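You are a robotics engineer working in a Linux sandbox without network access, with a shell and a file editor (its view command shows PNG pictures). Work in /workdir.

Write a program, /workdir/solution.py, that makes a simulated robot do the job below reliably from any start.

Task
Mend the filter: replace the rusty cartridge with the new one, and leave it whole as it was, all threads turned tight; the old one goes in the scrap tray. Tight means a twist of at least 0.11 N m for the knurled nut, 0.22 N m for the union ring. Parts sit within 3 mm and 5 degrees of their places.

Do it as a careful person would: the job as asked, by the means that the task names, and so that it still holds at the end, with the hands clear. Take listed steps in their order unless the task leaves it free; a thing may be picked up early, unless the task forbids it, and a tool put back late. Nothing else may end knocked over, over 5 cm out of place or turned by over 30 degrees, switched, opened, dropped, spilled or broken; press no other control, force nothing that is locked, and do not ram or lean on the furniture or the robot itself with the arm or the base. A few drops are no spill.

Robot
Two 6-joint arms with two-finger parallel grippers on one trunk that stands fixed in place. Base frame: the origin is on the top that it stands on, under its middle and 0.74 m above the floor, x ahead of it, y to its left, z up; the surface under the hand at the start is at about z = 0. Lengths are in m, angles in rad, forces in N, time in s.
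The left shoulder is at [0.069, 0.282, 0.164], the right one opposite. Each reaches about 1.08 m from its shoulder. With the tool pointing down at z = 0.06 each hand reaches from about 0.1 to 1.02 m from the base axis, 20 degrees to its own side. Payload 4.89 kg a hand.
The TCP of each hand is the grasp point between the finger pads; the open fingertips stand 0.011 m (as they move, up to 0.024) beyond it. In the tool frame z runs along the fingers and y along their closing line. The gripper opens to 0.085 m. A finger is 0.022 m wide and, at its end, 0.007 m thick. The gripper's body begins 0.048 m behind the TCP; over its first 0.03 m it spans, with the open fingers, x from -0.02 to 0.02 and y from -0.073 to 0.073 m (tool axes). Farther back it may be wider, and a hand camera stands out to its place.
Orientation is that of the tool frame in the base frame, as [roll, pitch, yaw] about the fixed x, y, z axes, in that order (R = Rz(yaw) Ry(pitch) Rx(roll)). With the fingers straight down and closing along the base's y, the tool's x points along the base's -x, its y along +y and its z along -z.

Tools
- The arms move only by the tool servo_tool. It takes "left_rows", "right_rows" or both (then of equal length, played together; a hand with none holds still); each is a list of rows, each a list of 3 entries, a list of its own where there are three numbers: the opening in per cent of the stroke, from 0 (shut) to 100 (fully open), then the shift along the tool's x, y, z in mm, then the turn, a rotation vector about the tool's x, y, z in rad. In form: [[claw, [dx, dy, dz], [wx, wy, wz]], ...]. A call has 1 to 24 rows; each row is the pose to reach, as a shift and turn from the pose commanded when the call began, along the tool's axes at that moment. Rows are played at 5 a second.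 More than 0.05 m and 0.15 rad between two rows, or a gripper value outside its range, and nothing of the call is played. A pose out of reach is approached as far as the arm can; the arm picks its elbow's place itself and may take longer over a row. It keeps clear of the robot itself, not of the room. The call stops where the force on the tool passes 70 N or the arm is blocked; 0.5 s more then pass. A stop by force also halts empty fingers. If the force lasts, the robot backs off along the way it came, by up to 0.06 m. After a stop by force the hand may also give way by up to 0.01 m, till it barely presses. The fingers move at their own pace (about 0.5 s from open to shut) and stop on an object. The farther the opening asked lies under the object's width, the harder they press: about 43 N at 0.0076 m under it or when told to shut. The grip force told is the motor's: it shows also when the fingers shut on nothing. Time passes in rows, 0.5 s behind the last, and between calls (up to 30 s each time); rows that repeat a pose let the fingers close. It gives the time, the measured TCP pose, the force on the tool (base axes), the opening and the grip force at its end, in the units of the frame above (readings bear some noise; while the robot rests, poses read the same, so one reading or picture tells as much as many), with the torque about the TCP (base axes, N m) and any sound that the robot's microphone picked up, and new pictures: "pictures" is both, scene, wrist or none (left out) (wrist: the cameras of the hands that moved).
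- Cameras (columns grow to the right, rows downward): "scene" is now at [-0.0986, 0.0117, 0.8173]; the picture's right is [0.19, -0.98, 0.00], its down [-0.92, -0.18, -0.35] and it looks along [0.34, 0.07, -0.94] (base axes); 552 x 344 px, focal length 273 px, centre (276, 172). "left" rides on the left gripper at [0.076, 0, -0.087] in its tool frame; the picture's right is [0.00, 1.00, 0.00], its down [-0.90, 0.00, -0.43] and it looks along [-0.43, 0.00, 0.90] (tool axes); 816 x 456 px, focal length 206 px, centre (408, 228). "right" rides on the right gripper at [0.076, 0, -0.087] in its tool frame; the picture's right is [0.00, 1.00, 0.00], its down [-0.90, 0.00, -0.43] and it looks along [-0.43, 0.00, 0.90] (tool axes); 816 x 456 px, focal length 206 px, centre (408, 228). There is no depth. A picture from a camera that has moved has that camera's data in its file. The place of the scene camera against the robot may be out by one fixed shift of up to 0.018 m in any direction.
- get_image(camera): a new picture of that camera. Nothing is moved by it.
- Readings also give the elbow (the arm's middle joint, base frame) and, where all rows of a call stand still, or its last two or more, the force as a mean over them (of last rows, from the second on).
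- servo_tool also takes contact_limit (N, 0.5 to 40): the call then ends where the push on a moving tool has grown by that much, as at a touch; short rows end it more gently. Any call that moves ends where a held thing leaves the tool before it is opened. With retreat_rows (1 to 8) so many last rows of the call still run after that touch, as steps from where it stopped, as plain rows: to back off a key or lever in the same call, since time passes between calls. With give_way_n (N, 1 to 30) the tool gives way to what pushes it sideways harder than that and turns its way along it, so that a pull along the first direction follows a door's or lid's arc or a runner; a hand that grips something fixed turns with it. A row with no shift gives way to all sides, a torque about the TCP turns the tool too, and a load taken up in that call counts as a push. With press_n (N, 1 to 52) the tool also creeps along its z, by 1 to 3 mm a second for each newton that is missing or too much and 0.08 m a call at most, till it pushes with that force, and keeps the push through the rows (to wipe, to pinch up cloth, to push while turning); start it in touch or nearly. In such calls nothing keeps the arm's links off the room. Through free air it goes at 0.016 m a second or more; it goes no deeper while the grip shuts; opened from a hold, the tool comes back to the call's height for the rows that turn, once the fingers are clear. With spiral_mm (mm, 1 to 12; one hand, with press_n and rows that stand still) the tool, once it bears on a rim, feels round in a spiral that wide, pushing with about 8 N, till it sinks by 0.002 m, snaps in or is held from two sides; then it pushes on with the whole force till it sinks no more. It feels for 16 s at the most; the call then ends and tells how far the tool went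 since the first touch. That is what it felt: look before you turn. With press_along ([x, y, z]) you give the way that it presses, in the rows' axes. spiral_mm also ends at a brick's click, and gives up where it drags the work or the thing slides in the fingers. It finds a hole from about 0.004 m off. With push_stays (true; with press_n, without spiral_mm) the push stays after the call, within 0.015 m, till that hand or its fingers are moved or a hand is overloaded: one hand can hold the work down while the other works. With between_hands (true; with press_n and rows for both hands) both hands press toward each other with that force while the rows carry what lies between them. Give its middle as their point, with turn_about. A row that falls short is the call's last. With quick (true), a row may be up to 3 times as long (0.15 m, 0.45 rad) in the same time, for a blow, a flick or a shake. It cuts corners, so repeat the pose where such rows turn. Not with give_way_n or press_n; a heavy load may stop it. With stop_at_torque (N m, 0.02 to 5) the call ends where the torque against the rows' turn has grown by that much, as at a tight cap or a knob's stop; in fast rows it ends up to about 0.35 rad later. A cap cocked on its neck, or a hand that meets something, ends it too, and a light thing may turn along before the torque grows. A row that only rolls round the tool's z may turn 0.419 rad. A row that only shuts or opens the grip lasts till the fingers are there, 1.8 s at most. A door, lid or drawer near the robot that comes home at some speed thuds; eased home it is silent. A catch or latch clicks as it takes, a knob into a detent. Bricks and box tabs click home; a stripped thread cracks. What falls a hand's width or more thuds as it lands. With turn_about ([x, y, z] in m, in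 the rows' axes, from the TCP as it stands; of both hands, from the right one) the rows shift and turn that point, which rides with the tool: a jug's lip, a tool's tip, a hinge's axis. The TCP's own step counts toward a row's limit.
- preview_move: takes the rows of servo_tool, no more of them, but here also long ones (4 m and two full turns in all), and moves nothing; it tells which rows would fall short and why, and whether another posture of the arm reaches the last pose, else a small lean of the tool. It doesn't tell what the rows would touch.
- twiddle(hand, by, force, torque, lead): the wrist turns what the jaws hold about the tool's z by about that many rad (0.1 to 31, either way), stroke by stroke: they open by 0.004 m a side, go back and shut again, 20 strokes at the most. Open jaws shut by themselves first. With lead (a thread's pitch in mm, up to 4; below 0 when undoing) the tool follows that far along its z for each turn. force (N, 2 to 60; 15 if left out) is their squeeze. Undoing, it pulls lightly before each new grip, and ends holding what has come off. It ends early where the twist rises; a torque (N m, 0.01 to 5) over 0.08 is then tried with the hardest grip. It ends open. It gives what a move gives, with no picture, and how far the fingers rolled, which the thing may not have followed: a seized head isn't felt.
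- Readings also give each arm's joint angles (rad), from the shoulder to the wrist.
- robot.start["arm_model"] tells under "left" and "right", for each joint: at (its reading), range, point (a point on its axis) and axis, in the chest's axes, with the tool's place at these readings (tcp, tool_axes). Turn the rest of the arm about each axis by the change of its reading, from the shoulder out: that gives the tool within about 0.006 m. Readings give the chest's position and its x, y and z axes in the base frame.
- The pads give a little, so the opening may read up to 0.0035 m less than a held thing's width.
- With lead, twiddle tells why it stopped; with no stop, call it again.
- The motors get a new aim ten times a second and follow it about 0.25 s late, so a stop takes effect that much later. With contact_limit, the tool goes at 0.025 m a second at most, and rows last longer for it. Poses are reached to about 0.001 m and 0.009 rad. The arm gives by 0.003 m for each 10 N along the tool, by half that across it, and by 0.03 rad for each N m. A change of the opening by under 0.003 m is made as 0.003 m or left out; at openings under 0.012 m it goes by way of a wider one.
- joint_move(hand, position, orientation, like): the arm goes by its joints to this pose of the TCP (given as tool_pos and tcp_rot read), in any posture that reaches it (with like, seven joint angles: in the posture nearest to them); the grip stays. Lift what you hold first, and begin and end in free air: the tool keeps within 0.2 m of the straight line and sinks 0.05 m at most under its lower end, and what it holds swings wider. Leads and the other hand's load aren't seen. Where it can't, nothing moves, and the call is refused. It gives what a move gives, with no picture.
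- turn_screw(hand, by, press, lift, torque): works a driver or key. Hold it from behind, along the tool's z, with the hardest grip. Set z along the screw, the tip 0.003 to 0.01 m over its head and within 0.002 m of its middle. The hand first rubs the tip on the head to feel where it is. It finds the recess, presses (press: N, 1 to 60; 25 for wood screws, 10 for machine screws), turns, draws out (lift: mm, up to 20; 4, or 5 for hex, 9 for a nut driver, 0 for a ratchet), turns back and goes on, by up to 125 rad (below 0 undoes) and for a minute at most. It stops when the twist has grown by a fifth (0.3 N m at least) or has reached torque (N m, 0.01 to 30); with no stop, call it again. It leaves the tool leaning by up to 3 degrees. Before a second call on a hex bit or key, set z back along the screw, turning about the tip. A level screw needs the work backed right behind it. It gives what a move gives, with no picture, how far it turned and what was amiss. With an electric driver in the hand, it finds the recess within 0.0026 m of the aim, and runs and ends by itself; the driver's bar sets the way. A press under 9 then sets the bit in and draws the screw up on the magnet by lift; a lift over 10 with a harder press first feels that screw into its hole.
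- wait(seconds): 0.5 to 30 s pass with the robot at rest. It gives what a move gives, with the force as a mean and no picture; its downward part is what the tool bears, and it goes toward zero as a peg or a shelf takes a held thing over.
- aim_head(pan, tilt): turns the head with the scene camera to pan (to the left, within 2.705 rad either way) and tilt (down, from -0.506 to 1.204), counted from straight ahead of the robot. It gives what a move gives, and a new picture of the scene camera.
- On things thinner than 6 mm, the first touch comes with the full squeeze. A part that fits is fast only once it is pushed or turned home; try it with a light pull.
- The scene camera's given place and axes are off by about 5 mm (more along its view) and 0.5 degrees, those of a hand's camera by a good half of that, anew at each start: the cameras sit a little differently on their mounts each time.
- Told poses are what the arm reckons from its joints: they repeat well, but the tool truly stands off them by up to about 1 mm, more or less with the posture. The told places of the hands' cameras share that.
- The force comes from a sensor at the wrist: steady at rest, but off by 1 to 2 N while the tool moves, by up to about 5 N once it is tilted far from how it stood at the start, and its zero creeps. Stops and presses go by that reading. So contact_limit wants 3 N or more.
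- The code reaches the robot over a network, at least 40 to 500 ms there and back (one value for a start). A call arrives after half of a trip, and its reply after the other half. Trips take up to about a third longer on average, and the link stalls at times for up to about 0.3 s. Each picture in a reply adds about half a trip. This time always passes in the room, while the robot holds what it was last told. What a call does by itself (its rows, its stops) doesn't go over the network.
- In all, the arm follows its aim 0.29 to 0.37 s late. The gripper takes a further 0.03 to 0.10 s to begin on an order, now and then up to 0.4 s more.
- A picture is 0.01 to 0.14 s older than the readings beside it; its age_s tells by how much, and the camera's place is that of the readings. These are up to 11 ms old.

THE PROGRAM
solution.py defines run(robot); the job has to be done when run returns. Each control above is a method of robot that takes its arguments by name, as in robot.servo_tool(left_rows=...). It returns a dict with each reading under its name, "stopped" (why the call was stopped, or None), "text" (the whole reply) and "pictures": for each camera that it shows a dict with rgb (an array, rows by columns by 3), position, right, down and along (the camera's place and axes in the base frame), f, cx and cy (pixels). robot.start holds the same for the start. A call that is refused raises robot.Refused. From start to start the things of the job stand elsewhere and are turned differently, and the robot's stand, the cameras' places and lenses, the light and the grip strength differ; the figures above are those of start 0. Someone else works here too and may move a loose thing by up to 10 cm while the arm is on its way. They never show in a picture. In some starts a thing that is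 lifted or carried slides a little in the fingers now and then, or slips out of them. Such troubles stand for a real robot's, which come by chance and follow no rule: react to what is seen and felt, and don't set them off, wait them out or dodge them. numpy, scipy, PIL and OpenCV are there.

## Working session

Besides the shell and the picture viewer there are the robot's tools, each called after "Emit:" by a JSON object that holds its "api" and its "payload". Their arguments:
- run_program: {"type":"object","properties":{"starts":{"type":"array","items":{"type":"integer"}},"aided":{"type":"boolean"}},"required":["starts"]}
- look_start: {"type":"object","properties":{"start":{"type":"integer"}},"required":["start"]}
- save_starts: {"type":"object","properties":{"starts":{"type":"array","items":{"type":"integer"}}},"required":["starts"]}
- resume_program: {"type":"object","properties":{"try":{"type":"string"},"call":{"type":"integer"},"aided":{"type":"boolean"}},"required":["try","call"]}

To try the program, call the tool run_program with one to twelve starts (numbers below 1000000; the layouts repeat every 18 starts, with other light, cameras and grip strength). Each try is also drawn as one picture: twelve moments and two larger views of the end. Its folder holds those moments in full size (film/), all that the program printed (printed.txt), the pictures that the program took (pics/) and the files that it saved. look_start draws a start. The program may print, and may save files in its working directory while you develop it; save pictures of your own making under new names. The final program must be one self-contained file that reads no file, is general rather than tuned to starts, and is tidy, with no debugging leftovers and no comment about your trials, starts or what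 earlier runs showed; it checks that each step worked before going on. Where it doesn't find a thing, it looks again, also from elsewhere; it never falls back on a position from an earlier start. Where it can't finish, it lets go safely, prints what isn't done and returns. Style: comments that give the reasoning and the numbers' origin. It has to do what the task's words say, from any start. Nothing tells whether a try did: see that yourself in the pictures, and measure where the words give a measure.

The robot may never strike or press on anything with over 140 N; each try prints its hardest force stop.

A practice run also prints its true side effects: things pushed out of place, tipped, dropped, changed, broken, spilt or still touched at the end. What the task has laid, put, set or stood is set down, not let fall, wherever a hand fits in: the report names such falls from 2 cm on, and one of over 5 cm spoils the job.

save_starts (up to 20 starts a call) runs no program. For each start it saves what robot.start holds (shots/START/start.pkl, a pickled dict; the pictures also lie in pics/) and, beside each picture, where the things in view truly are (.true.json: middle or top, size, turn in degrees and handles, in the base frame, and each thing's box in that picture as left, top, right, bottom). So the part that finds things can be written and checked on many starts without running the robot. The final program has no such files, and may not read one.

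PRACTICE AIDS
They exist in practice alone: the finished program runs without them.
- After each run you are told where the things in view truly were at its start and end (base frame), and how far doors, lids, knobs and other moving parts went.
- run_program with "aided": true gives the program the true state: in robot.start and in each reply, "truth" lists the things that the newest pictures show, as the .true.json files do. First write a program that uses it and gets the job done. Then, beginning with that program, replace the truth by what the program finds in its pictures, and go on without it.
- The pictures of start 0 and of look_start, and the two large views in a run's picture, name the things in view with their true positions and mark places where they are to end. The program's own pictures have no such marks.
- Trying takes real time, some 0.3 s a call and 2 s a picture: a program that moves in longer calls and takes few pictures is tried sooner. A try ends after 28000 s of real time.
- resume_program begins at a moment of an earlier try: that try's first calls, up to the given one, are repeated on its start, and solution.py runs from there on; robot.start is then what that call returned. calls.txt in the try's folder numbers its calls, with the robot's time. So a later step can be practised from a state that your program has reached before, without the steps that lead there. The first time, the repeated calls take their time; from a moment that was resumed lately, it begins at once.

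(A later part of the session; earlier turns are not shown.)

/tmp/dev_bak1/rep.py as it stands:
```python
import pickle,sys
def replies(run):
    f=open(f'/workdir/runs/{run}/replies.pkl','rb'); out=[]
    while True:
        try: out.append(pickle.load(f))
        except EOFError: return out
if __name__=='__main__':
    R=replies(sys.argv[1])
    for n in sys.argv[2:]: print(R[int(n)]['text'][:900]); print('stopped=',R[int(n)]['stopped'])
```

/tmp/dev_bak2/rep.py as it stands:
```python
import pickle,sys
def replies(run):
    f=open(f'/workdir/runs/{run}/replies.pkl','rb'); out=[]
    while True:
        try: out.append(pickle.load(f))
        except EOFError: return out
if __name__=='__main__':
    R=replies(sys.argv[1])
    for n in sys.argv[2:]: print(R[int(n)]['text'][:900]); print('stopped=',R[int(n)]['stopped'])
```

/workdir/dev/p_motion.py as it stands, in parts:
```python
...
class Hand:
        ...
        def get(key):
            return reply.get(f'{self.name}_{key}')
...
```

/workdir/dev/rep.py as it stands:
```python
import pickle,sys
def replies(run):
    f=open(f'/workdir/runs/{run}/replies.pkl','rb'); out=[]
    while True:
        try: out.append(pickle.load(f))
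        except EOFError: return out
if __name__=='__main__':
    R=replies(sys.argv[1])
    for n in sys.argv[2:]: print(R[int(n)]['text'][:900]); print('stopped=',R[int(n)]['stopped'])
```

```bash
cd /workdir && cat dev/shim.py dev/mkdrop.py dev/offline.py dev/edit.py dev/lg.sh dev/plan.py; ls runs; nproc
```

```text
# ======================= DEV SHIM (not in the final program) =======================
import pickle as _pk, traceback as _tb, time as _time, functools as _ft
np.set_printoptions(precision=4, suppress=True, linewidth=200)
_LOG = open('log.txt', 'w')
_ST = {'n': 0, 'depth': 0, 't': 0.0, 'truth': {}, 'pic': 0}
_NAMES = {'bowl': 'union ring', 'knurled nut': 'knurled nut', 'end disc': 'end disc', 'rusty cartridge': 'rusty cartridge', 'new cartridge': 'new cartridge'}
def _log(*a):
    print('  ' * _ST['depth'] + ' '.join(str(x) for x in a), file=_LOG, flush=True)
def _f(v, k=1000, d=1):
    return '[' + ' '.join(f'{k * x:.{d}f}' for x in v) + ']'
def _short(a):
    if isinstance(a, (Part, Thread)): return a.name
    if isinstance(a, View): return f'view{getattr(a, "no", "")}'
    if isinstance(a, np.ndarray): return _f(a.ravel()[:4])
    if isinstance(a, (float, np.floating)): return f'{a:.4f}'
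    if isinstance(a, Shape): return a.colour
    if isinstance(a, (list, tuple)): return '(' + ','.join(_short(x) for x in a[:6]) + ')'
    if callable(a): return 'f'
    return str(a)[:40]
class _Logged:
    def __init__(self, robot):
        self._r, self.start, self.Refused = robot, robot.start, robot.Refused
        self._rec = open('replies.pkl', 'wb')
        self._save(robot.start)
    def _save(self, r):
        for t in r.get('truth') or []: _ST['truth'][t['name']] = dict(t, at=_ST['n'])
        _pk.dump({k: ({c: {a: b for a, b in p.items() if a != 'rgb'} for c, p in v.items()} if k == 'pictures' and v else v) for k, v in r.items()}, self._rec)
        self._rec.flush()
    def __getattr__(self, name):
        fn = getattr(self._r, name)
        def call(**k):
            try:
                r = fn(**k)
            except self.Refused as e:
                _log('REFUSED', name, e, k); raise
            _ST['n'] += 1
            self._save(r)
            if name == 'get_image':
                _ST['pic'] += 1
                _log(f'#{_ST["n"]} picture {_ST["pic"]}')
                return r
            h = 'left' if 'left_rows' in k else 'right'
            rows = k.get(h + '_rows') or []
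            opts = {a: (round(b, 3) if isinstance(b, float) else b) for a, b in k.items() if not a.endswith('_rows')}
            R = Rotation.from_euler('xyz', r[h + '_tcp_rot']).as_matrix()
            sound = [l for l in r['text'].split('\n') if 'sound' in l.lower() or 'heard' in l.lower()]
            _log(f'#{_ST["n"]} t{r["time"]:.1f} {h[0]}{len(rows)} {opts or ""} p{_f(r[h + "_tool_pos"])} yaw{np.arctan2(-R[0, 1], R[1, 1]):.3f} tilt{np.arccos(min(1, -R[2, 2])):.3f} w{1000 * r[h + "_grip_width"]:.1f}/{r[h + "_grip_force"]:.0f}',
                 f'F{_f(r.get(h + "_mean force") or r[h + "_contact_force"], 1)} Tz{r[h + "_ft_torque"][2]:.3f}', r['stopped'] or '', *sound)
            _ST['t'] = r['time']
            return r
        return call
def _trace(cls, name, after=None, quiet=False):
    fn = getattr(cls, name) if cls else globals()[name]
    @_ft.wraps(fn)
    def wrapped(*a, **k):
        text = f'{name}(' + ', '.join([_short(x) for x in a[1 if cls else 0:]] + [f'{p}={_short(q)}' for p, q in k.items()]) + ')'
        if not quiet: _log(text)
        _ST['depth'] += not quiet; c = _time.process_time()
        try:
            out = fn(*a, **k)
        except (Setback, Stuck) as e:
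            if not getattr(e, 'told', False): _log('!!', type(e).__name__, e); e.told = True
            raise
        finally:
            _ST['depth'] -= not quiet
        c = _time.process_time() - c
        if out is not None or quiet: _log((text if quiet else f'{name}') + ' ->', _short(out), f'cpu{c:.1f}' if c > 0.5 and quiet else '')
        if after: after(out, *a, **k)
        return out
    setattr(cls, name, wrapped) if cls else globals().__setitem__(name, wrapped)
def _after_locate(out, job, part, *a, **k):
    t = _ST['truth'].get(_NAMES[part.name])
    if out:
        foot, way = job.places[part]
        c = foot + way * part.shape.height / 2
        _log('  =', part.name, _f(c), f'{out:.2f}', '' if way[2] == 1 else f'LYING {_f(way, 1, 2)}', f'err {_f(c - t["centre"])} (truth#{t["at"]} tilt {t["tilt"]})' if t else '')
def _after_axis(out, job, *a, **k):
    t = _ST['truth'].get('rusty cartridge')
    _log('  = axis', _f(job.axis), 'mount', _f(job.camera.mount), f'err {_f(job.axis[:2] - t["centre"][:2])}' if t else '')
def _after_tray(out, job, *a, **k):
    t = _ST['truth'].get('scrap tray')
    if out: _log('  = tray', _f(job.tray[:2]), f'{np.degrees(job.tray[2]):.0f}', f'err {_f(job.tray[:2] - (t.get("top") or t["centre"])[:2])} yaw {t["yaw"]}' if t else '')
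_look = Bench.look
def _look2(self):
    v = _look(self); v.no = _ST['pic']; return v
Bench.look = _look2
for _n in ('travel', 'park_left_arm', 'survey', 'take_stock'): _trace(Bench, _n)
for _n in ('free_spot', 'on_filter', 'see_ports'): _trace(Bench, _n, quiet=True)
_trace(Job, 'leaning_grip', quiet=True)
_trace(Bench, 'centre_on_filter', _after_axis); _trace(Bench, 'locate', _after_locate, True); _trace(Bench, 'see_tray', _after_tray, True)
for _n in ('fetch', 'stand_clear', 'draw_off', 'start_nut', 'check_on_filter', 'lower', 'leave_standing', 'set_aside', 'scrap', 'lift_off', 'slide', 'put_on', 'approach', 'withdraw', 'is_fast',
           'undo', 'torque_up', 'do_up', 'remove', 'install', 'see_scrap', 'finish', 'recover', 'let_go'):
    if hasattr(Job, _n): _trace(Job, _n)
for _n in ('seek_leaflet', 'seek_tray'): _trace(None, _n, quiet=True)
_seek = seek
def seek(*a, **k):
    out = _seek(*a, **k)
    if out[0] > 0.2 and a[3][2] > 0.99 and len(a[1]) > 1: _log('  seek', a[1][0][0].colour, f'{out[0]:.2f}', _f(out[1]))
    return out
_turn = Job.turn
def _turn2(self, thread, *a, **k):
    out = _turn(self, thread, *a, **k)
    _log(f'    undone {self.undone[thread.name]:.2f} twist {self.hand.twist(self.axis):.3f}')
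    return out
Job.turn = _turn2
_tq = Job.torque_up
def _tq2(self, thread):
    out = _tq(self, thread); _log(f'    zero after {self.hand.twist(self.axis):.3f}'); return out
Job.torque_up = _tq2
_onf = Bench.on_filter
def _onf2(self, part, view):
    m = view.match; sc = []
    view.match = lambda *a: (sc.append(m(*a)), sc[-1])[1]
    out = _onf(self, part, view); del view.match; _log(f'    score {sc[0].max():.2f}'); return out
Bench.on_filter = _onf2
_run, _print = run, print
def run(robot):
    def quiet_print(*a, **k):
        if k: return _print(*a, **k)
        _log('>>', *a)
        if not str(a[0]).startswith('Done'): _print(f'#{_ST["n"]}', *a)
    globals()['print'] = quiet_print
    try:
        _run(_Logged(robot))
    except Exception:
        _log(_tb.format_exc()); _print(_tb.format_exc()[-700:])
    _print(f'end #{_ST["n"]} t={_ST["t"]:.0f}')
import json,sys
# mkdrop.py "{layout: part}" limit seed -> dev/droptest.py : drops one part over and over, to test the recovery
tab={}
for st in range(18):
    T={t['name']:t for t in json.load(open(f'/workdir/shots/{st}/pics/000_scene.true.json'))['things']}
    tab[st]=T['new cartridge']['centre'][:2]
open('/workdir/dev/droptest.py','w').write(f'''
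_TAB, _PLAN, _LIMIT, _SEED = {tab}, {sys.argv[1]}, {sys.argv[2]}, {sys.argv[3]}
def _run(robot):
    c = [t for t in robot.start['truth'] if t['name'] == 'new cartridge'][0]['centre'][:2]
    layout = min(_TAB, key=lambda k: np.hypot(_TAB[k][0] - c[0], _TAB[k][1] - c[1]))
    mode = _PLAN[layout]; rng = np.random.default_rng(layout + 100 * _SEED)
    part = dict(new=NEW, bowl=BOWL, nut=NUT, flip=NUT, disc=DISC, rusty=OLD)[mode]
    job = Job(robot); globals()['print'] = lambda *a, **k: _print(*a, **k) if k else (_log('>>', *a), _ST.setdefault('sb', []).append(f'#{{_ST["n"]}} ' + str(a[0])[9:60]))
    job.park_left_arm(); job.attempt(job.survey)
    for p in (BOWL, NUT, DISC, OLD)[:dict(new=0, bowl=1, nut=2, flip=2, disc=3, rusty=4)[mode]]: job.attempt(job.remove, p)
    def true():
        t = _ST['truth']['filter bowl' if part is BOWL else _NAMES[part.name]]
        return f'{{_f(t["centre"], d=0)}} tilt {{t["tilt"]}}' + (f' ring {{_f(_ST["truth"]["union ring"]["centre"], d=0)}} {{_ST["truth"]["union ring"]["tilt"]}}' if part is BOWL else '')
    def take():
        if part in job.seated: job.remove(part)
        job.fetch(part); job.slide(part)
    try:
        if mode == 'flip':
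            job.places[NUT] = (job.places[NUT][0] + NUT.height * UP, -UP)
            job.attempt(take); _print('flipped', _ST['n'], true(), _ST.pop('sb', ''))
            job.rise(0.03); job.set_aside(NUT)
            job.attempt(job.install, NUT); _print('installed', _ST['n'], true(), _ST.pop('sb', ''))
            return
        job.attempt(take); t0 = _ST['t']
        while _ST['t'] < t0 + _LIMIT:
            job.rise(0.03)
            go, frac = job.go, rng.uniform(0.2, 0.95)
            def drop(poses, **o):
                k = int(frac * len(poses)); _log('INJECT drop at row', k, _f(poses[k].place))
                poses = [p._replace(gap=part.width + 0.02) if k <= i <= k + 1 else p for i, p in enumerate(poses[:k + 2])]
                return go(poses + [poses[-1]] * 3 + [poses[-1]._replace(gap=part.width - 0.01)] * 2, **o)
            job.go = drop
            try: job.travel(job.over_rod(part, 0.012 + overlap(part)), job.best_yaw(part, job.axis + part.seat * UP)[0])
            except Setback: pass
            del job.go
            n, t = _ST['n'], _ST['t']
            job.attempt(job.recover); fell = true()
            job.attempt(take)
            _print(f'#{{n}} {{mode}} fell', fell, f'-> {{_ST["t"] - t:.0f}}s', true()[-9:], _ST.pop('sb', ''))
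        job.rise(0.03); job.set_aside(part)
    except Stuck as e:
        _print(f'#{{_ST["n"]}} STUCK', e, true(), _ST.pop('sb', ''))
''')
"""views(run) -> list of (call number, View, reply) for the right camera's get_image calls, with the logged mount."""
import sys,re,glob,numpy as np
sys.path[:0]=['/workdir','/workdir/dev']
from PIL import Image
from rep import replies
from pic import pic
import solution as S
class Run:
    def __init__(s,run):
        s.run=run; s.R=replies(run); s.log=open(f'/workdir/runs/{run}/log.txt').read().split('\n')
        s.cam=S.Camera(); s.calls={}
        for l in s.log:
            m=re.search(r'#(\d+) picture (\d+)',l)
            if m: s.calls[int(m[2])]=int(m[1])
            m=re.search(r'= axis \[(.*?)\] mount \[(.*?)\]',l)
            if m: s.axis=np.array(m[1].split(),float)/1000; s.mount=np.array(m[2].split(),float)/1000
            m=re.search(r'seek_leaflet.*-> \(([\d.]+),\[(.*?)\]',l)
            if m and float(m[1])>.4: s.leaflet=np.array(m[2].split(),float)/1000
            m=re.search(r'= tray \[(.*?)\] (-?\d+)',l)
            if m and not hasattr(s,'tray'): s.tray=np.r_[np.array(m[1].split(),float)/1000,np.radians(float(m[2]))]
        s.view(1); s.cam.mount=s.mount
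    def view(s,no):
        r=s.R[s.calls[no]]; p=dict(r['pictures']['right'],rgb=np.array(Image.open(pic(s.run,no)).convert('RGB')))
        st=s.state(no); balls=np.array(S.gripper_balls(st['right_grip_width']))
        mid=np.array(st['right_tool_pos'])+balls[:,:3]@S.Rotation.from_euler('xyz',st['right_tcp_rot']).as_matrix().T
        return S.View(p,s.cam,[lambda q:(np.linalg.norm(q[:,None]-mid,axis=2)-balls[:,3]).min(axis=1)]+S.shoulder(S.RIGHT_BASE,st['right_joint angles'][0]+np.pi/2))
    def state(s,no):
        n=s.calls[no]
        while 'right_tool_pos' not in s.R[n]: n-=1
        return s.R[n]
    def truth(s,no): return {t['name']:t for t in s.R[s.calls[no]].get('truth') or []}
    def job(s):
        from mock import Mock
        j=S.Job(Mock(0)); j.camera=s.cam; j.axis=s.axis; j.ports=-np.pi/2; j.tray=s.tray; j.leaflet=[S.easel(*s.leaflet)]; j.left_arm=S.shoulder(S.LEFT_BASE,-np.pi/2); return j
import re
class F:
    def __init__(s,p): s.p='/workdir/dev/'+p; s.s=open(s.p).read()
    def sub(s,old,new,cnt=1):
        assert s.s.count(old)==cnt or (cnt==0 and old in s.s),(s.s.count(old),old)
        s.s=s.s.replace(old,new)
    def func(s,name,new):
        m=re.search(r'^    def '+name+r'\(.*?(?=^    def |^    @|^    # -- |^\n\nclass |^\n\ndef |\Z)',s.s,flags=re.S|re.M)
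        assert m,name
        tail=m.group(0)[len(m.group(0).rstrip('\n')):]
        s.s=s.s[:m.start()]+(new.strip('\n')+tail if new else '')+s.s[m.end():]
    def save(s): open(s.p,'w').write(s.s)
#!/bin/sh
# lg.sh run from to  : compact log between call numbers
awk -v a="$2" -v b="$3" '{ if (match($0,/#[0-9]+ /) && $1 ~ /^#/) n=substr($1,2)+0; if (n>=a && n<=b) print }' /workdir/runs/$1/log.txt | sed "s/tilt0.00[0-9] //; s/^ *//; s/{'quick': True}/Q/; s/{'contact_limit': \([0-9]*\)}/CL\1/; s/{'stop_at_torque': \([0-9.]*\)}/ST\1/; s/stopped in row \([0-9]*\) (right hand): /STOP\1 /; s/the force on the tool //" | grep -v '^travel\|^withdraw' | cut -c1-${4:-130}
import sys,os,json,numpy as np
sys.path[:0]=['/workdir','/workdir/dev']; os.chdir('/tmp')
import solution as S
from mock import Mock
def setup(st):
    m=Mock(st); m.r['stopped']=None
    T={t['name']:t for t in m.start['truth']}
    j=S.Job(m); j.axis=np.array([*T['rusty cartridge']['centre'][:2],0]); j.ports=-np.pi/2
    tr=T['scrap tray']; j.tray=np.array([*(tr.get('top') or tr['centre'])[:2],np.radians(tr['yaw'])])
    L=T['leaflet']; f=np.radians(L['yaw']-90); c=np.array(L['centre'][:2])+0.0965*np.array([np.cos(f),np.sin(f)]); j.leaflet=[S.easel(*c,f)]
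    j.places[S.NEW]=(np.array([*T['new cartridge']['centre'][:2],0]),S.UP)
    sp=S.grid([*S.TABLE_MIDDLE,0],[*S.TABLE_REACH,0],[.02,.02,1]); j.bare=sp[(sp[:,0]<.5)&(sp[:,0]>.05)&(abs(sp[:,1])<.4)]
    j.make_room(); return j,m
if __name__=='__main__':
  for st in range(18):
    try: j,m=setup(st)
    except KeyError as e: print(st,'no',e); continue
    sec=j.sector(S.RING_THREAD); o=f'{st} axis {j.axis[:2]} ring {sec[1]:.2f}-{sec[2]:.2f}'
    for p in (S.BOWL,S.NUT,S.DISC):
        j.seated.remove(p); f=j.free_spot(p); j.places[p]=(f,S.UP); o+=f' {p.name[-4:]} {np.round(f[:2],2)}'
    j.seated.clear(); o+=' rooms '+' '.join(f'{1000*j.best_yaw(p,j.places[p][0])[1]:.0f}' for p in j.places)
    print(o)
002_start0
003_start8
004_start8
005_start8
006_start8
007_start8
007_start9
008_start0
008_start16
009_start0
009_start16
010_start18
010_start19
010_start20
010_start21
010_start22
010_start23
010_start24
010_start25
010_start26
010_start27
010_start28
010_start29
011_start0
012_start0
013_start0
014_start0
014_start16
014_start7
015_start0
015_start1
015_start10
015_start15
015_start16
015_start4
015_start7
015_start9
016_start31
016_start33
016_start34
016_start35
016_start36
016_start37
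016_start38
016_start39
016_start4
016_start41
016_start44
016_start7
017_start0
017_start1
017_start10
017_start11
017_start2
017_start3
017_start4
017_start5
017_start6
017_start7
017_start8
017_start9
018_start0
018_start16
018_start5
2
```

```bash
cd /workdir && for s in 0 1 2 3 4 5 6 7 8 9 10 11; do echo "== $s"; cut -c1-170 runs/017_start$s/printed.txt | tail -8; done; grep -c 'out of reach' runs/017_start*/log.txt
```

```text
== 0
#26 new fell [247 27 15] tilt 90 -> 60s 8] tilt 0 
#61 new fell [289 79 15] tilt 90 -> 60s  tilt 180 
#96 new fell [242 -56 15] tilt 90 -> 66s 8] tilt 0 
#137 new fell [205 -14 38] tilt 0 -> 16s 8] tilt 0 
#151 new fell [324 51 15] tilt 90 -> 120s 8] tilt 0 
end #211 t=399
== 1
#27 new fell [118 111 20] tilt 99 -> 99s  tilt 180 
#86 new fell [304 154 15] tilt 90 -> 54s  tilt 180 
#121 new fell [296 248 15] tilt 90 -> 107s 8] tilt 0 
end #189 t=315
== 2
#22 new fell [305 171 15] tilt 90 -> 57s 8] tilt 0 
#58 new fell [337 41 15] tilt 90 -> 77s  tilt 180 
#110 new fell [281 102 15] tilt 90 -> 82s  tilt 180 
#167 new fell [262 -19 15] tilt 90 -> 50s 8] tilt 0 
end #209 t=316
== 3
#23 new fell [306 -96 15] tilt 90 -> 57s 8] tilt 0 
#59 new fell [179 3 38] tilt 0 -> 12s 8] tilt 0 
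#72 new fell [230 22 15] tilt 90 -> 55s  tilt 180 
#108 new fell [79 62 15] tilt 90 -> 55s 8] tilt 0 
#145 new fell [154 50 15] tilt 90 -> 119s 8] tilt 1 ['#179 the fingers did not close on the new cartridge.']
end #221 t=361
== 4
#138 STUCK too many setbacks [273 64 28] tilt 98 ring [259 73 29] 90 ['#124 the arm was stopped (out of reach).', '#126 the arm was stopped (out of reach).', '#128 the ar
end #138 t=252
== 5
#98 bowl fell [315 -52 25] tilt 95 ring [273 -31 29] 90 -> 68s  -82 9] 0 
#304 STUCK too many setbacks [268 -35 29] tilt 97 ring [266 -32 29] 90 ['#154 the fingers did not close on the bowl.', '#190 the fingers did not close on the bowl.', '#21
end #304 t=576
== 6
#146 bowl fell [191 150 122] tilt 0 ring [190 150 71] 0 -> 62s 1 20 9] 0 
#182 bowl fell [311 20 56] tilt 0 ring [312 20 9] 0 -> 14s 2 20 9] 0 
#196 bowl fell [313 24 56] tilt 0 ring [313 24 9] 0 -> 14s 3 24 9] 0 
#210 bowl fell [295 44 56] tilt 0 ring [296 44 9] 0 -> 14s 6 44 9] 0 
#224 bowl fell [288 59 28] tilt 98 ring [280 65 29] 90 -> 146s 3 23 9] 0 ['#240 the fingers did not close on the bowl.', '#257 the fingers did not close on the bowl.']
end #317 t=550
== 7
flipped 198 [260 -168 6] tilt 180 
installed 343 [90 150 161] tilt 0 ['#231 the knurled nut does not take the thread.']
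end #343 t=617
== 8
#152 STUCK the knurled nut is nowhere to be seen [-1498 -2146 -728] tilt 90 
end #152 t=305
== 9
#183 disc fell [319 -10 5] tilt 0 -> 60s 5] tilt 0 
#223 disc fell [251 82 5] tilt 0 -> 19s 5] tilt 0 
#239 disc fell [297 118 5] tilt 180 -> 20s  tilt 180 
#255 disc fell [298 119 5] tilt 180 -> 24s  tilt 180 
#275 disc fell [254 106 5] tilt 180 -> 21s  tilt 180 
#293 disc fell [256 109 5] tilt 180 -> 66s  tilt 180 
#337 disc fell [336 -76 5] tilt 0 -> 20s 5] tilt 0 
end #357 t=630
== 10
#165 rusty fell [185 29 15] tilt 90 -> 338s  tilt 180 ['#193 the fingers did not close on the rusty cartridge.', '#223 the arm was stopped (stopped in row 2 (right hand):
end #342 t=708
== 11
#157 rusty fell [213 -274 42] tilt 0 -> 27s 2] tilt 0 
#174 rusty fell [213 -273 42] tilt 0 -> 31s 2] tilt 0 
#224 STUCK too many setbacks [100 115 428] tilt 0 ['#216 the arm was stopped (out of reach).', '#218 the arm was stopped (out of reach).', '#219 the arm was stopped (out 
end #224 t=467
runs/017_start0/log.txt:0
runs/017_start1/log.txt:0
runs/017_start10/log.txt:0
runs/017_start11/log.txt:16
runs/017_start2/log.txt:0
runs/017_start3/log.txt:0
runs/017_start4/log.txt:16
runs/017_start5/log.txt:0
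runs/017_start6/log.txt:0
runs/017_start7/log.txt:0
runs/017_start8/log.txt:0
runs/017_start9/log.txt:0
```

```bash
cd /workdir && dev/lg.sh 017_start4 100 130 200; echo; dev/lg.sh 017_start11 205 220 200; python dev/rep.py 017_start4 124 | head -30
```

```text
#100 t197.6 r1 Q p[310.2 -160.3 154.2] yaw1.569 w66.9/0 F[0.2 0.9 0.4] Tz0.010 
#101 picture 9
locate(bowl, view9, near=[310.1 -160.6 9.0]) -> 0.9595 
= bowl [309.8 -160.2 9.0] 0.96  err [-0.2 0.8 0.0] (truth#101 tilt 0)
#102 t201.0 r4 CL5 p[310.1 -160.0 94.1] yaw1.569 w66.9/0 F[-0.8 0.3 0.6] Tz0.030 
#103 picture 10
locate(bowl, view10, near=[309.8 -160.2 9.0]) -> 0.9722 
= bowl [310.2 -160.6 9.0] 0.97  err [0.2 0.4 0.0] (truth#103 tilt 0)
#104 t202.3 r2  p[310.0 -159.9 94.3] yaw1.561 w43.5/31 F[-0.4 0.9 1.1] Tz0.010 
slide(bowl)
#105 picture 11
slide -> -0.0069 
#106 t203.5 r1  p[309.7 -160.3 124.3] yaw1.561 w43.5/30 F[-0.3 0.3 -0.3] Tz-0.010 
INJECT drop at row 7 [202.6 71.6 298.9]
#107 t207.3 r14 Q p[189.9 100.6 321.0] yaw1.641 w33.6/0 F[-0.2 0.6 0.3] Tz0.000  heard: thud
!! Setback the bowl has slipped from the fingers
recover()
#108 t208.4 r2  p[189.7 100.6 321.0] yaw1.641 w47.7/0 F[0.3 -0.1 -0.2] Tz0.000 
#109 t209.3 r1  p[189.7 100.6 320.9] yaw1.651 w47.7/0 F[0.2 0.3 0.4] Tz-0.010 
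#110 t210.3 r1  p[189.7 100.6 320.9] yaw1.651 w47.7/0 F[0.1 0.4 -0.1] Tz0.000 
take_stock()
#111 t211.6 r3 Q p[189.4 101.1 240.1] yaw1.573 w60.8/0 F[-0.3 0.4 0.8] Tz0.030 
#112 picture 12
locate(new cartridge, view, near=[250.0 13.4 37.5], least=0.8000) -> 0.0000 cpu0.6
on_filter(knurled nut, view12) -> True 
score 1.00
on_filter(bowl, view12) -> False 
score 0.07
locate(bowl, view12, least=0.5000) -> 1.3075 cpu0.8
= bowl [259.0 72.7 29.4] 1.31 LYING [-0.87 0.50 0.00] err [0.0 -0.3 0.4] (truth#112 tilt 90)
locate(new cartridge, view12, least=0.5000) -> 0.0000 cpu2.8
#113 t218.8 r10 Q p[239.5 -80.1 339.9] yaw-0.006 w60.8/0 F[-0.4 1.1 -0.4] Tz-0.010 
#114 picture 13
locate(new cartridge, view, near=[250.0 13.4 37.5], least=0.8000) -> 0.0000 
locate(new cartridge, view13, least=0.5000) -> 0.8216 cpu2.9
= new cartridge [241.5 -131.9 15.0] 0.82 LYING [-0.87 0.50 0.00] err [0.5 -0.9 0.0] (truth#114 tilt 90)
fetch(bowl)
stand_clear(bowl)
fold_left_arm(0.4000)
#115 t224.0 r5 Q p[259.1 73.0 220.1] yaw-1.422 w60.8/0 F[0.0 0.3 0.4] Tz0.020 
#116 picture 14
#117 t226.1 r6 Q p[259.4 73.2 219.7] yaw0.152 w60.8/0 F[0.0 0.3 0.3] Tz0.030 
#118 picture 15
#119 t228.3 r6 Q p[259.2 72.1 219.4] yaw1.723 w60.8/0 F[-0.1 0.8 0.4] Tz0.020 
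#120 picture 16
#121 t230.4 r6 Q p[259.2 72.9 220.2] yaw-2.994 w60.8/0 F[-0.3 0.3 0.5] Tz0.020 
#122 picture 17
locate(bowl, view14, view15, view16, view17, near=[259.0 72.7 29.4], least=0.3000) -> 1.0921 cpu1.7
= bowl [258.4 73.3 29.4] 1.09 LYING [-0.87 0.50 0.00] err [-0.6 0.3 0.4] (truth#122 tilt 90)
leaning_grip(bowl) -> (([194.1 110.4 34.2],-0.5236,0.7854,0.0660),-0.7854,0) 
#123 t236.5 r17 Q p[194.1 110.9 114.0] yaw-0.527 tilt0.789 w66.9/0 F[-0.6 2.1 0.9] Tz-0.120 
#124 t237.4 r8 CL5 p[194.0 110.8 113.1] yaw-0.527 tilt0.787 w66.9/0 F[-0.5 2.0 0.6] Tz-0.100 
!! Setback the arm was stopped (out of reach)
>> Setback: the arm was stopped (out of reach).
recover()
#125 t238.7 r2  p[194.0 110.8 113.1] yaw-0.527 tilt0.787 w85.1/0 F[-0.6 1.8 0.7] Tz-0.040 
#126 t240.1 r3  p[178.8 119.1 167.6] yaw-0.525 tilt0.787 w85.1/0 F[-0.3 2.2 0.5] Tz-0.160 
!! Setback the arm was stopped (out of reach)
>> Setback: the arm was stopped (out of reach).
recover()
#127 t241.2 r2  p[178.9 119.1 167.5] yaw-0.527 tilt0.787 w85.1/0 F[-0.3 2.1 0.4] Tz-0.190 
#128 t242.2 r3  p[178.9 119.1 167.5] yaw-0.525 tilt0.787 w85.1/0 F[-0.4 1.9 0.3] Tz-0.140 
!! Setback the arm was stopped (out of reach)
>> Setback: the arm was stopped (out of reach).
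recover()
#129 t243.3 r2  p[178.9 119.1 167.5] yaw-0.525 tilt0.787 w85.1/0 F[-0.3 2.1 0.5] Tz-0.140 
#130 t244.3 r3  p[178.9 119.1 167.5] yaw-0.527 tilt0.787 w85.1/0 F[-0.2 2.1 0.4] Tz-0.170 
!! Setback the arm was stopped (out of reach)
>> Setback: the arm was stopped (out of reach).
recover()

#205 picture 36
#206 t438.3 r6 Q p[265.5 -160.6 219.8] yaw-0.297 w60.7/0 F[-0.2 0.0 -0.1] Tz0.020 
#207 picture 37
#208 t440.5 r6 Q p[265.5 -160.5 219.6] yaw1.273 w60.7/0 F[-0.2 0.1 -0.4] Tz0.010 
#209 picture 38
#210 t442.6 r6 Q p[265.4 -160.5 220.0] yaw2.843 w60.7/0 F[-0.1 0.2 -0.2] Tz-0.020 
#211 picture 39
locate(rusty cartridge, view36, view37, view38, view39, near=[265.4 -160.5 15.0], least=0.3000) -> 0.8025 cpu0.9
= rusty cartridge [265.5 -161.4 15.0] 0.80 LYING [-0.87 0.50 0.00] err [-0.5 -1.4 0.0] (truth#211 tilt 90)
leaning_grip(rusty cartridge) -> (([270.7 -164.4 26.4],2.6180,0.7854,0.0517),-0.7854,0) 
#212 t446.0 r3 Q p[269.8 -163.7 105.7] yaw2.620 tilt0.787 w51.6/0 F[-0.7 -0.6 -1.4] Tz-0.080 
#213 t450.0 r8 CL5 p[270.5 -163.8 26.1] yaw2.620 tilt0.787 w51.6/0 F[-1.0 -0.7 -1.4] Tz-0.090 
#214 t451.1 r2  p[270.5 -163.9 26.1] yaw2.620 tilt0.787 w29.3/26 F[-1.3 -0.9 -0.9] Tz-0.110 
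#215 t452.3 r2  p[270.4 -164.0 66.5] yaw2.618 tilt0.787 w29.3/27 F[-0.9 -0.7 -2.5] Tz-0.100 
free_spot(rusty cartridge) -> [90.0 120.0 0.0] 
#216 t457.8 r24 Q p[90.1 119.7 211.8] yaw2.706 tilt0.784 w29.3/26 F[1.5 1.1 2.3] Tz-0.160 
!! Setback the arm was stopped (out of reach)
>> Setback: the arm was stopped (out of reach).
recover()
#217 t458.8 r1  p[90.3 119.5 242.5] yaw2.705 tilt0.782 w29.3/26 F[1.6 0.7 2.3] Tz-0.120 
set_aside(rusty cartridge)
free_spot(rusty cartridge) -> [90.0 120.0 0.0] 
#218 t461.2 r22 Q p[89.9 119.9 433.8] yaw2.707 tilt0.784 w29.3/26 F[1.2 1.0 2.3] Tz-0.150 
!! Setback the arm was stopped (out of reach)
>> Setback: the arm was stopped (out of reach).
recover()
#219 t462.2 r1  p[89.8 120.0 433.7] yaw2.707 tilt0.784 w29.3/27 F[1.2 0.9 2.0] Tz-0.140 
!! Setback the arm was stopped (out of reach)
>> Setback: the arm was stopped (out of reach).
recover()
#220 t463.1 r1  p[89.8 120.0 433.7] yaw2.707 tilt0.784 w29.3/27 F[1.3 0.8 2.0] Tz-0.140 
!! Setback the arm was stopped (out of reach)
>> Setback: the arm was stopped (out of reach).
recover()
time: 237.4
left_tool_pos: [0.4434, 0.4374, 0.6599]
left_tcp_rot: [3.142, 0.004, -2.744]
left_contact_force: [0.0, -0.1, 0.4]
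left_ft_torque: [0.02, 0.0, -0.01]
left_grip_width: 0.0851
left_grip_force: 0.0
left_joint angles: [-0.401, 0.054, 0.0, 0.59, 0.649, 1.571, -0.003]
left_elbow: [0.0841, 0.423, 0.588]
right_tool_pos: [0.194, 0.1108, 0.1131]
right_tcp_rot: [-3.14, 0.787, 2.616]
right_contact_force: [-0.5, 2.0, 0.6]
right_ft_torque: [-0.14, 0.02, -0.1]
right_grip_width: 0.0669
right_grip_force: 0.0
right_joint angles: [1.375, 0.463, 0.0, 1.733, 1.881, 2.306, 2.023]
right_elbow: [0.0901, -0.233, 0.544]
right hand out of reach, approached as far as the arm can: row 1 (row 1: the arm would meet the other arm; short by 0.009 m and 0.0 rad)
right joints allow a turn about the tool's z of: [0.175, 0.0]
chest position: [0.0, -0.0, 0.164]
chest axes: [[1.0, 0.0, 0.0], [0.0, 1.0, 0.0], [0.0, 
stopped= None
```

```bash
cd /workdir && for n in 216 218 219; do python dev/rep.py 017_start11 $n | grep -i 'reach\|joint angles' | cut -c1-250; done; python - <<'E'
import sys,glob,re,collections
sys.path.insert(0,'dev')
from rep import replies
import os
c=collections.Counter()
for d in sorted(glob.glob('runs/01[4-8]*')):
    if not os.path.exists(d+'/replies.pkl'): continue
    try: R=replies(os.path.basename(d))
    except Exception as e: print(d,e); continue
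    for i,r in enumerate(R):
        for l in r.get('text','').split('\n'):
            if 'out of reach' in l:
                m=re.findall(r': ([a-z\' ]+); short by ([\d.]+)',l)
                c[(d[5:],m[0][0] if m else l[:80])]+=1
for k,v in c.items(): print(k,v)
E
```

```text
left_joint angles: [0.0, 0.054, 0.0, 0.59, 0.646, 1.571, 0.0]
right_joint angles: [1.555, 0.363, 0.0, 1.574, 1.552, 2.271, -1.009]
right hand out of reach, approached as far as the arm can: row 22 (row 22: the arm would meet the other arm; short by 0.027 m and 0.0 rad)
left_joint angles: [0.0, 0.054, 0.0, 0.59, 0.646, 1.571, 0.0]
right_joint angles: [1.557, 0.318, 0.0, 1.059, 0.99, 2.271, -1.007]
right hand out of reach, approached as far as the arm can: row 6 (row 6: the arm would meet the other arm; short by 0.016 m and 0.0 rad)
left_joint angles: [0.0, 0.054, 0.0, 0.59, 0.646, 1.571, 0.0]
right_joint angles: [1.557, 0.318, 0.0, 1.059, 0.991, 2.271, -1.007]
right hand out of reach, approached as far as the arm can: row 1 (row 1: the arm would meet the other arm; short by 0.03 m and 0.0 rad)
('015_start15', 'right hand out of reach, approached as far as the arm can: row 10 (row 10: joint') 1
('016_start38', 'the arm would meet the other arm') 6
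('017_start11', 'the arm would meet the other arm') 8
('017_start4', 'the arm would meet the other arm') 8
```

```bash
cd /workdir && dev/lg.sh 017_start10 165 260 170 | grep -v '^#[0-9]* picture\|^locate' | head -90
```

```text
#165 t360.7 r17 Q p[190.3 149.9 275.6] yaw1.500 w19.2/0 F[-0.1 0.1 0.1] Tz0.010  heard: thud
!! Setback the rusty cartridge has slipped from the fingers
recover()
#166 t361.9 r2  p[190.3 149.8 275.5] yaw1.500 w33.2/0 F[0.0 -0.2 -0.3] Tz0.010 
#167 t363.0 r1  p[190.3 149.8 275.5] yaw1.500 w33.2/0 F[0.0 -0.2 -0.1] Tz0.020 
#168 t364.0 r1  p[190.3 149.9 275.5] yaw1.500 w33.2/0 F[0.1 -0.3 -0.1] Tz0.010 
take_stock()
#169 t365.8 r1 Q p[190.2 149.7 241.0] yaw1.564 w60.3/0 F[0.1 0.5 0.1] Tz0.020 
on_filter(rusty cartridge, view23) -> False 
score 0.08
= bowl [255.7 -8.6 9.0] 0.98  err [1.7 -3.6 0.0] (truth#170 tilt 0)
= rusty cartridge [183.8 28.0 15.0] 0.76 LYING [-0.26 0.97 0.00] err [-1.2 -1.0 0.0] (truth#170 tilt 90)
= new cartridge [117.1 159.0 37.5] 0.82  err [-0.9 -0.0 -0.5] (truth#170 tilt 0)
= end disc [262.2 17.1 17.0] 0.56 LYING [0.50 0.87 0.00] err [-106.8 97.1 12.0] (truth#170 tilt 0)
#171 t374.9 r10 Q p[239.0 -80.4 339.2] yaw-0.007 w60.3/0 F[-0.2 0.4 0.1] Tz0.010 
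= end disc [370.5 -79.9 4.5] 1.00  err [1.5 0.1 -0.5] (truth#172 tilt 0)
#173 t378.1 r6 Q p[239.4 140.3 339.6] yaw-0.006 w60.3/0 F[-0.2 -0.1 0.0] Tz0.010 
= knurled nut [150.9 18.0 11.3] 0.50 LYING [-0.97 0.26 0.00] err [1.9 -1.0 5.3] (truth#174 tilt 0)
#175 t382.6 r11 Q p[160.9 99.5 341.0] yaw-3.140 w60.3/0 F[0.3 0.4 0.0] Tz0.000 
#177 t386.7 r7 Q p[159.3 -150.6 339.2] yaw3.140 w60.3/0 F[0.1 0.0 -0.1] Tz0.000 
#179 t391.0 r11 Q p[400.7 -200.3 339.8] yaw-0.002 w60.3/0 F[-0.1 0.1 0.0] Tz0.000 
#181 t394.2 r6 Q p[359.6 0.4 339.9] yaw1.573 w60.3/0 F[-0.1 -0.1 0.0] Tz0.010 
= knurled nut [146.0 19.7 6.0] 0.85  err [-3.0 0.7 0.0] (truth#182 tilt 0)
fetch(rusty cartridge)
stand_clear(rusty cartridge)
fold_left_arm(1.2000)
#183 t397.5 r10 Q p[184.4 28.0 220.0] yaw-1.344 w60.3/0 F[0.1 0.0 0.4] Tz0.010 
#185 t399.9 r6 Q p[184.0 28.3 220.3] yaw0.226 w60.3/0 F[0.3 0.0 0.2] Tz0.010 
#187 t402.3 r6 Q p[183.6 27.7 220.2] yaw1.800 w60.3/0 F[0.2 0.0 -0.1] Tz0.010 
#189 t404.8 r6 Q p[183.6 27.9 220.2] yaw-2.919 w60.3/0 F[0.0 0.0 0.2] Tz0.020 
= rusty cartridge [184.7 29.3 15.0] 0.86 LYING [-0.26 0.97 0.00] err [-0.3 0.3 0.0] (truth#190 tilt 90)
leaning_grip(rusty cartridge) -> (([183.1 35.2 26.4],1.8326,-0.7854,0.0517),0.7854,0) 
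#191 t408.3 r6 Q p[183.2 34.6 106.4] yaw1.831 tilt0.787 w52.4/0 F[2.4 1.6 1.3] Tz-0.250 
#192 t410.9 r8 CL5 p[182.2 35.2 70.8] yaw1.844 tilt0.771 w52.4/0 F[1.1 1.0 2.2] Tz-0.160 STOP5 changed by as much as was asked; the commanded pose now lies on the row's l
#193 t412.1 r2  p[182.8 34.3 72.1] yaw1.845 tilt0.782 w19.2/0 F[-1.8 -2.4 3.5] Tz0.180 
!! Setback the fingers did not close on the rusty cartridge
>> Setback: the fingers did not close on the rusty cartridge.
recover()
#194 t414.2 r2  p[183.0 34.5 71.9] yaw1.847 tilt0.783 w85.3/0 F[2.2 1.7 0.9] Tz-0.260 
#195 t415.8 r3  p[178.6 55.9 133.8] yaw1.831 tilt0.801 w85.3/0 F[2.2 1.8 0.7] Tz-0.270 
#196 t417.4 r4  p[176.6 54.8 249.8] yaw1.844 tilt0.782 w85.3/0 F[2.3 1.9 0.7] Tz-0.270 
#197 t419.4 r6  p[176.7 54.3 249.6] yaw1.847 w85.3/0 F[-0.4 0.4 0.3] Tz0.020 
take_stock()
#198 t420.9 r3 Q p[190.0 149.7 239.7] yaw1.569 w60.3/0 F[0.3 0.0 0.2] Tz0.020 
= bowl [255.9 -8.6 9.0] 0.98  err [1.9 -3.6 0.0] (truth#199 tilt 0)
= rusty cartridge [183.7 28.0 15.0] 0.76 LYING [-0.26 0.97 0.00] err [-1.3 -1.0 0.0] (truth#199 tilt 90)
= new cartridge [116.8 159.1 37.5] 0.84  err [-1.2 0.1 -0.5] (truth#199 tilt 0)
= end disc [263.3 16.6 17.0] 0.55 LYING [0.50 0.87 0.00] err [-105.7 96.6 12.0] (truth#199 tilt 0)
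#200 t430.1 r10 Q p[239.9 -79.8 339.7] yaw0.002 w60.3/0 F[-0.1 0.7 0.3] Tz0.010 
= end disc [370.7 -80.0 4.5] 1.00  err [1.7 -0.0 -0.5] (truth#201 tilt 0)
#202 t433.7 r6 Q p[240.2 140.0 339.9] yaw0.002 w60.3/0 F[-0.1 0.2 0.1] Tz0.000 
#204 t438.1 r11 Q p[160.1 100.1 340.2] yaw-3.137 w60.3/0 F[0.4 0.4 0.4] Tz0.020 
#206 t442.1 r7 Q p[159.2 -149.5 338.9] yaw3.137 w60.3/0 F[-0.1 0.4 -0.1] Tz0.010 
#208 t446.5 r11 Q p[400.6 -199.9 340.3] yaw-0.002 w60.3/0 F[-0.5 0.6 0.2] Tz0.010 
#210 t450.0 r6 Q p[360.1 0.4 339.6] yaw1.568 w60.3/0 F[0.3 0.2 0.1] Tz0.000 
= knurled nut [144.4 20.7 6.0] 0.86  err [-4.6 1.7 0.0] (truth#211 tilt 0)
fetch(rusty cartridge)
stand_clear(rusty cartridge)
fold_left_arm(1.2000)
#212 t453.8 r10 Q p[183.4 28.0 219.9] yaw-1.353 w60.3/0 F[0.3 0.2 0.2] Tz0.010 
#214 t456.2 r6 Q p[183.5 28.0 219.8] yaw0.222 w60.3/0 F[0.0 0.2 0.0] Tz0.010 
#216 t458.5 r6 Q p[183.5 28.0 220.1] yaw1.792 w60.3/0 F[0.0 0.1 -0.1] Tz0.010 
#218 t461.0 r6 Q p[183.9 27.9 220.1] yaw-2.919 w60.3/0 F[-0.4 0.3 0.3] Tz0.000 
= rusty cartridge [184.8 29.3 15.0] 0.86 LYING [-0.26 0.97 0.00] err [-0.2 0.3 0.0] (truth#219 tilt 90)
leaning_grip(rusty cartridge) -> (([183.2 35.1 26.4],-1.3090,0.7854,0.0517),-0.7854,0) 
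#220 t468.1 r24 Q p[183.6 34.5 138.9] yaw-1.307 tilt0.789 w52.4/0 F[2.7 1.9 1.2] Tz-0.280 
#221 t469.1 r1 Q p[183.1 35.5 106.2] yaw-1.307 tilt0.787 w52.4/0 F[1.9 1.6 1.1] Tz-0.210 
#222 t472.6 r8 CL5 p[183.3 35.3 47.7] yaw-1.291 tilt0.766 w52.4/0 F[2.4 1.8 0.8] Tz-0.270 STOP7 passed its limit at 70 N (the readings are from after the stop); the comma
#223 t474.3 r2  p[181.8 35.9 51.6] yaw-1.283 tilt0.782 w15.3/0 F[2.2 2.3 2.0] Tz-0.250 STOP2 passed its limit at 70 N (the readings are from after the stop); the commande
!! Setback the arm was stopped (STOP2 passed its limit at 70 N (the readings are from after the stop); the commanded pose is now the measured one)
>> Setback: the arm was stopped (STOP2 passed its limit at 70 N (the readings are from after the stop); the commanded pose is now the measured one).
recover()
#224 t475.9 r2  p[182.1 35.7 51.3] yaw-1.284 tilt0.787 w85.3/0 F[2.2 1.8 0.9] Tz-0.280 
#225 t477.4 r3  p[175.8 54.8 114.3] yaw-1.284 tilt0.785 w85.3/0 F[2.3 1.6 0.5] Tz-0.280 
#226 t479.2 r5  p[176.2 55.7 250.2] yaw-1.290 tilt0.787 w85.3/0 F[2.2 2.0 0.8] Tz-0.270 
#227 t481.3 r6  p[176.1 55.2 250.2] yaw-1.288 w85.3/0 F[-0.2 0.5 0.3] Tz0.000 
take_stock()
#228 t484.1 r10 Q p[190.3 150.1 239.8] yaw1.573 w60.1/0 F[-0.1 0.1 0.2] Tz0.010 
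= bowl [254.1 -6.9 9.0] 0.98  err [0.1 -1.9 0.0] (truth#229 tilt 0)
= rusty cartridge [183.4 27.2 15.0] 0.76 LYING [-0.26 0.97 0.00] err [-0.6 -1.8 0.0] (truth#229 tilt 90)
= new cartridge [117.0 159.1 37.5] 0.80  err [-1.0 0.1 -0.5] (truth#229 tilt 0)
#230 t493.1 r10 Q p[239.4 -79.9 339.8] yaw0.002 w60.1/0 F[-0.2 0.4 0.0] Tz0.000 
= end disc [370.8 -79.7 4.5] 1.00  err [1.8 0.3 -0.5] (truth#231 tilt 0)
#232 t496.3 r6 Q p[239.7 140.5 339.7] yaw0.004 w60.1/0 F[-0.1 0.3 -0.3] Tz0.010 
= knurled nut [150.7 18.1 11.3] 0.50 LYING [-0.97 0.26 0.00] err [1.7 -0.9 5.3] (truth#233 tilt 0)
#234 t501.0 r11 Q p[160.0 99.6 340.1] yaw3.142 w60.1/0 F[0.1 0.8 0.0] Tz0.000 
#236 t504.7 r7 Q p[159.5 -150.0 339.8] yaw3.140 w60.1/0 F[-0.2 0.7 0.1] Tz0.010 
#238 t509.5 r11 Q p[400.6 -200.0 340.7] yaw-0.004 w60.1/0 F[-0.8 0.4 0.1] Tz-0.010 
#240 t513.5 r6 Q p[359.5 -0.2 340.3] yaw1.575 w60.1/0 F[0.1 0.3 0.1] Tz0.010 
= knurled nut [143.2 21.0 6.0] 0.87  err [-5.8 2.0 0.0] (truth#241 tilt 0)
```

```bash
cd /workdir && for d in runs/014* runs/015* runs/016*; do echo "== $d $(grep -c INJECT $d/log.txt) inj; slides: $(grep 'slide ->' $d/log.txt | awk '{printf "%s ", $3}')"; cut -c1-130 $d/printed.txt | head -4; done
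```

```text
== runs/014_start0 0 inj; slides: 
ped
    out = fn(*a, **k)
  File "solution.py", line 913, in scrap
    if over_tray(foot):
== runs/014_start16 0 inj; slides: 
mpt(*step)
    ~~~~~~~~~~~^^^^^^^
  File "solution.py", line 1169, in attempt
    return step(*parts)
== runs/014_start7 0 inj; slides: 
mpt(*step)
    ~~~~~~~~~~~^^^^^^^
  File "solution.py", line 1169, in attempt
    return step(*parts)
== runs/015_start0 0 inj; slides: -0.0003 -0.0006 -0.0009 0.0010 0.0004 -0.0008 -0.0112 0.0002 
end #401 t=829
== runs/015_start1 0 inj; slides: -0.0007 0.0008 -0.0003 0.0006 0.0012 -0.0009 -0.0089 -0.0057 
#304 Setback: the arm was stopped (stopped in row 4 (right hand): the force on the tool passed its limit at 70 N (the readings are
#305 Setback: the bowl has slipped from the fingers.
end #415 t=771
== runs/015_start10 0 inj; slides: -0.0002 0.0004 -0.0010 -0.0000 -0.0020 -0.0003 -0.0152 0.0011 
end #420 t=807
== runs/015_start15 0 inj; slides: 
#89 Setback: the bowl is still fast.
#114 Setback: the hand fell short of its goal.
#114 Giving up: row 1 steps farther than a row can; nothing moved. Not done: take off the bowl; take off the knurled nut; take off
#114 The hand could not be taken clear: row 1 steps farther than a row can; nothing moved.
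== runs/015_start16 0 inj; slides: -0.0005 -0.0001 -0.0005 -0.0001 0.0014 -0.0029 -0.0077 -0.0018 
end #524 t=926
== runs/015_start4 0 inj; slides: 0.0004 -0.0003 
#255 Setback: the end disc could not be taken.
#302 Setback: the end disc could not be taken.
#349 Setback: the end disc could not be taken.
#396 Setback: the end disc could not be taken.
== runs/015_start7 0 inj; slides: 0.0009 0.0001 0.0004 0.0007 -0.0016 -0.0016 0.0005 -0.0078 -0.0037 
#260 Setback: the knurled nut has slipped from the fingers.
#354 Setback: the arm was stopped (stopped in row 4 (right hand): the force on the tool passed its limit at 70 N (the readings are
#355 Setback: the arm was stopped (stopped in row 1 (right hand): the force on the tool passed its limit at 70 N (the readings are
#356 Setback: the arm was stopped (stopped in row 1 (right hand): the force on the tool passed its limit at 70 N (the readings are
== runs/015_start9 0 inj; slides: -0.0005 0.0011 -0.0013 -0.0002 0.0008 -0.0017 -0.0103 -0.0016 
end #435 t=818
== runs/016_start31 0 inj; slides: -0.0020 0.0002 -0.0005 0.0002 -0.0008 -0.0008 -0.0120 -0.0004 
end #350 t=652
== runs/016_start33 0 inj; slides: 0.0014 0.0134 -0.0013 0.0004 0.0008 -0.0017 -0.0088 0.0031 
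end #363 t=757
== runs/016_start34 0 inj; slides: 0.0002 -0.0002 -0.0020 0.0012 -0.0027 0.0008 -0.0091 -0.0006 
end #363 t=683
== runs/016_start35 0 inj; slides: -0.0002 0.0004 -0.0006 -0.0002 -0.0010 -0.0001 -0.0129 -0.0000 
end #400 t=815
== runs/016_start36 1 inj; slides: -0.0002 0.0001 -0.0003 0.0005 -0.0009 0.0029 -0.0113 0.0005 
inject bowl
#77 Setback: the bowl has slipped from the fingers.
#338 Setback: the arm was stopped (stopped in row 2 (right hand): the force on the tool passed its limit at 70 N (the readings are
end #371 t=748
== runs/016_start37 1 inj; slides: 
inject rusty
#147 Setback: the rusty cartridge has slipped from the fingers.
#159 Setback: the rusty cartridge is not where it was.
#171 Setback: the rusty cartridge is not where it was.
== runs/016_start38 1 inj; slides: 0.0005 
inject new
#166 Setback: the new cartridge has slipped from the fingers.
#181 Setback: the fingers did not close on the new cartridge.
#197 Setback: the fingers did not close on the new cartridge.
== runs/016_start39 1 inj; slides: -0.0002 -0.0001 -0.0006 -0.0011 -0.0004 -0.0030 0.0004 -0.0110 -0.0034 
inject disc
#192 Setback: the end disc has slipped from the fingers.
end #389 t=689
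== runs/016_start4 0 inj; slides: -0.0001 0.0007 -0.0005 0.0005 -0.0008 0.0011 -0.0061 -0.0089 
#137 Setback: the knurled nut has slipped from the fingers.
#301 Setback: the bowl does not go onto its seat.
#305 Setback: the bowl did not meet the table.
#309 Setback: the bowl did not meet the table.
== runs/016_start41 1 inj; slides: -0.0003 0.0001 -0.0016 0.0006 -0.0006 -0.0016 -0.0024 -0.0019 -0.0039 -0.0018 -0.0040 -0.0016 -0.0045 0.0017 
inject nut
#119 Setback: the knurled nut has slipped from the fingers.
#216 Setback: the knurled nut does not go onto its seat.
#248 Setback: a move was refused (row 1 steps farther than a row can; nothing moved).
== runs/016_start44 1 inj; slides: -0.0002 -0.0000 -0.0002 0.0001 -0.0014 0.0007 -0.0109 -0.0112 -0.0084 
inject bowl
#275 Setback: the bowl has slipped from the fingers.
end #374 t=745
== runs/016_start7 0 inj; slides: 0.0004 -0.0003 -0.0006 0.0001 -0.0026 0.0009 -0.0091 -0.0011 
end #379 t=708
```

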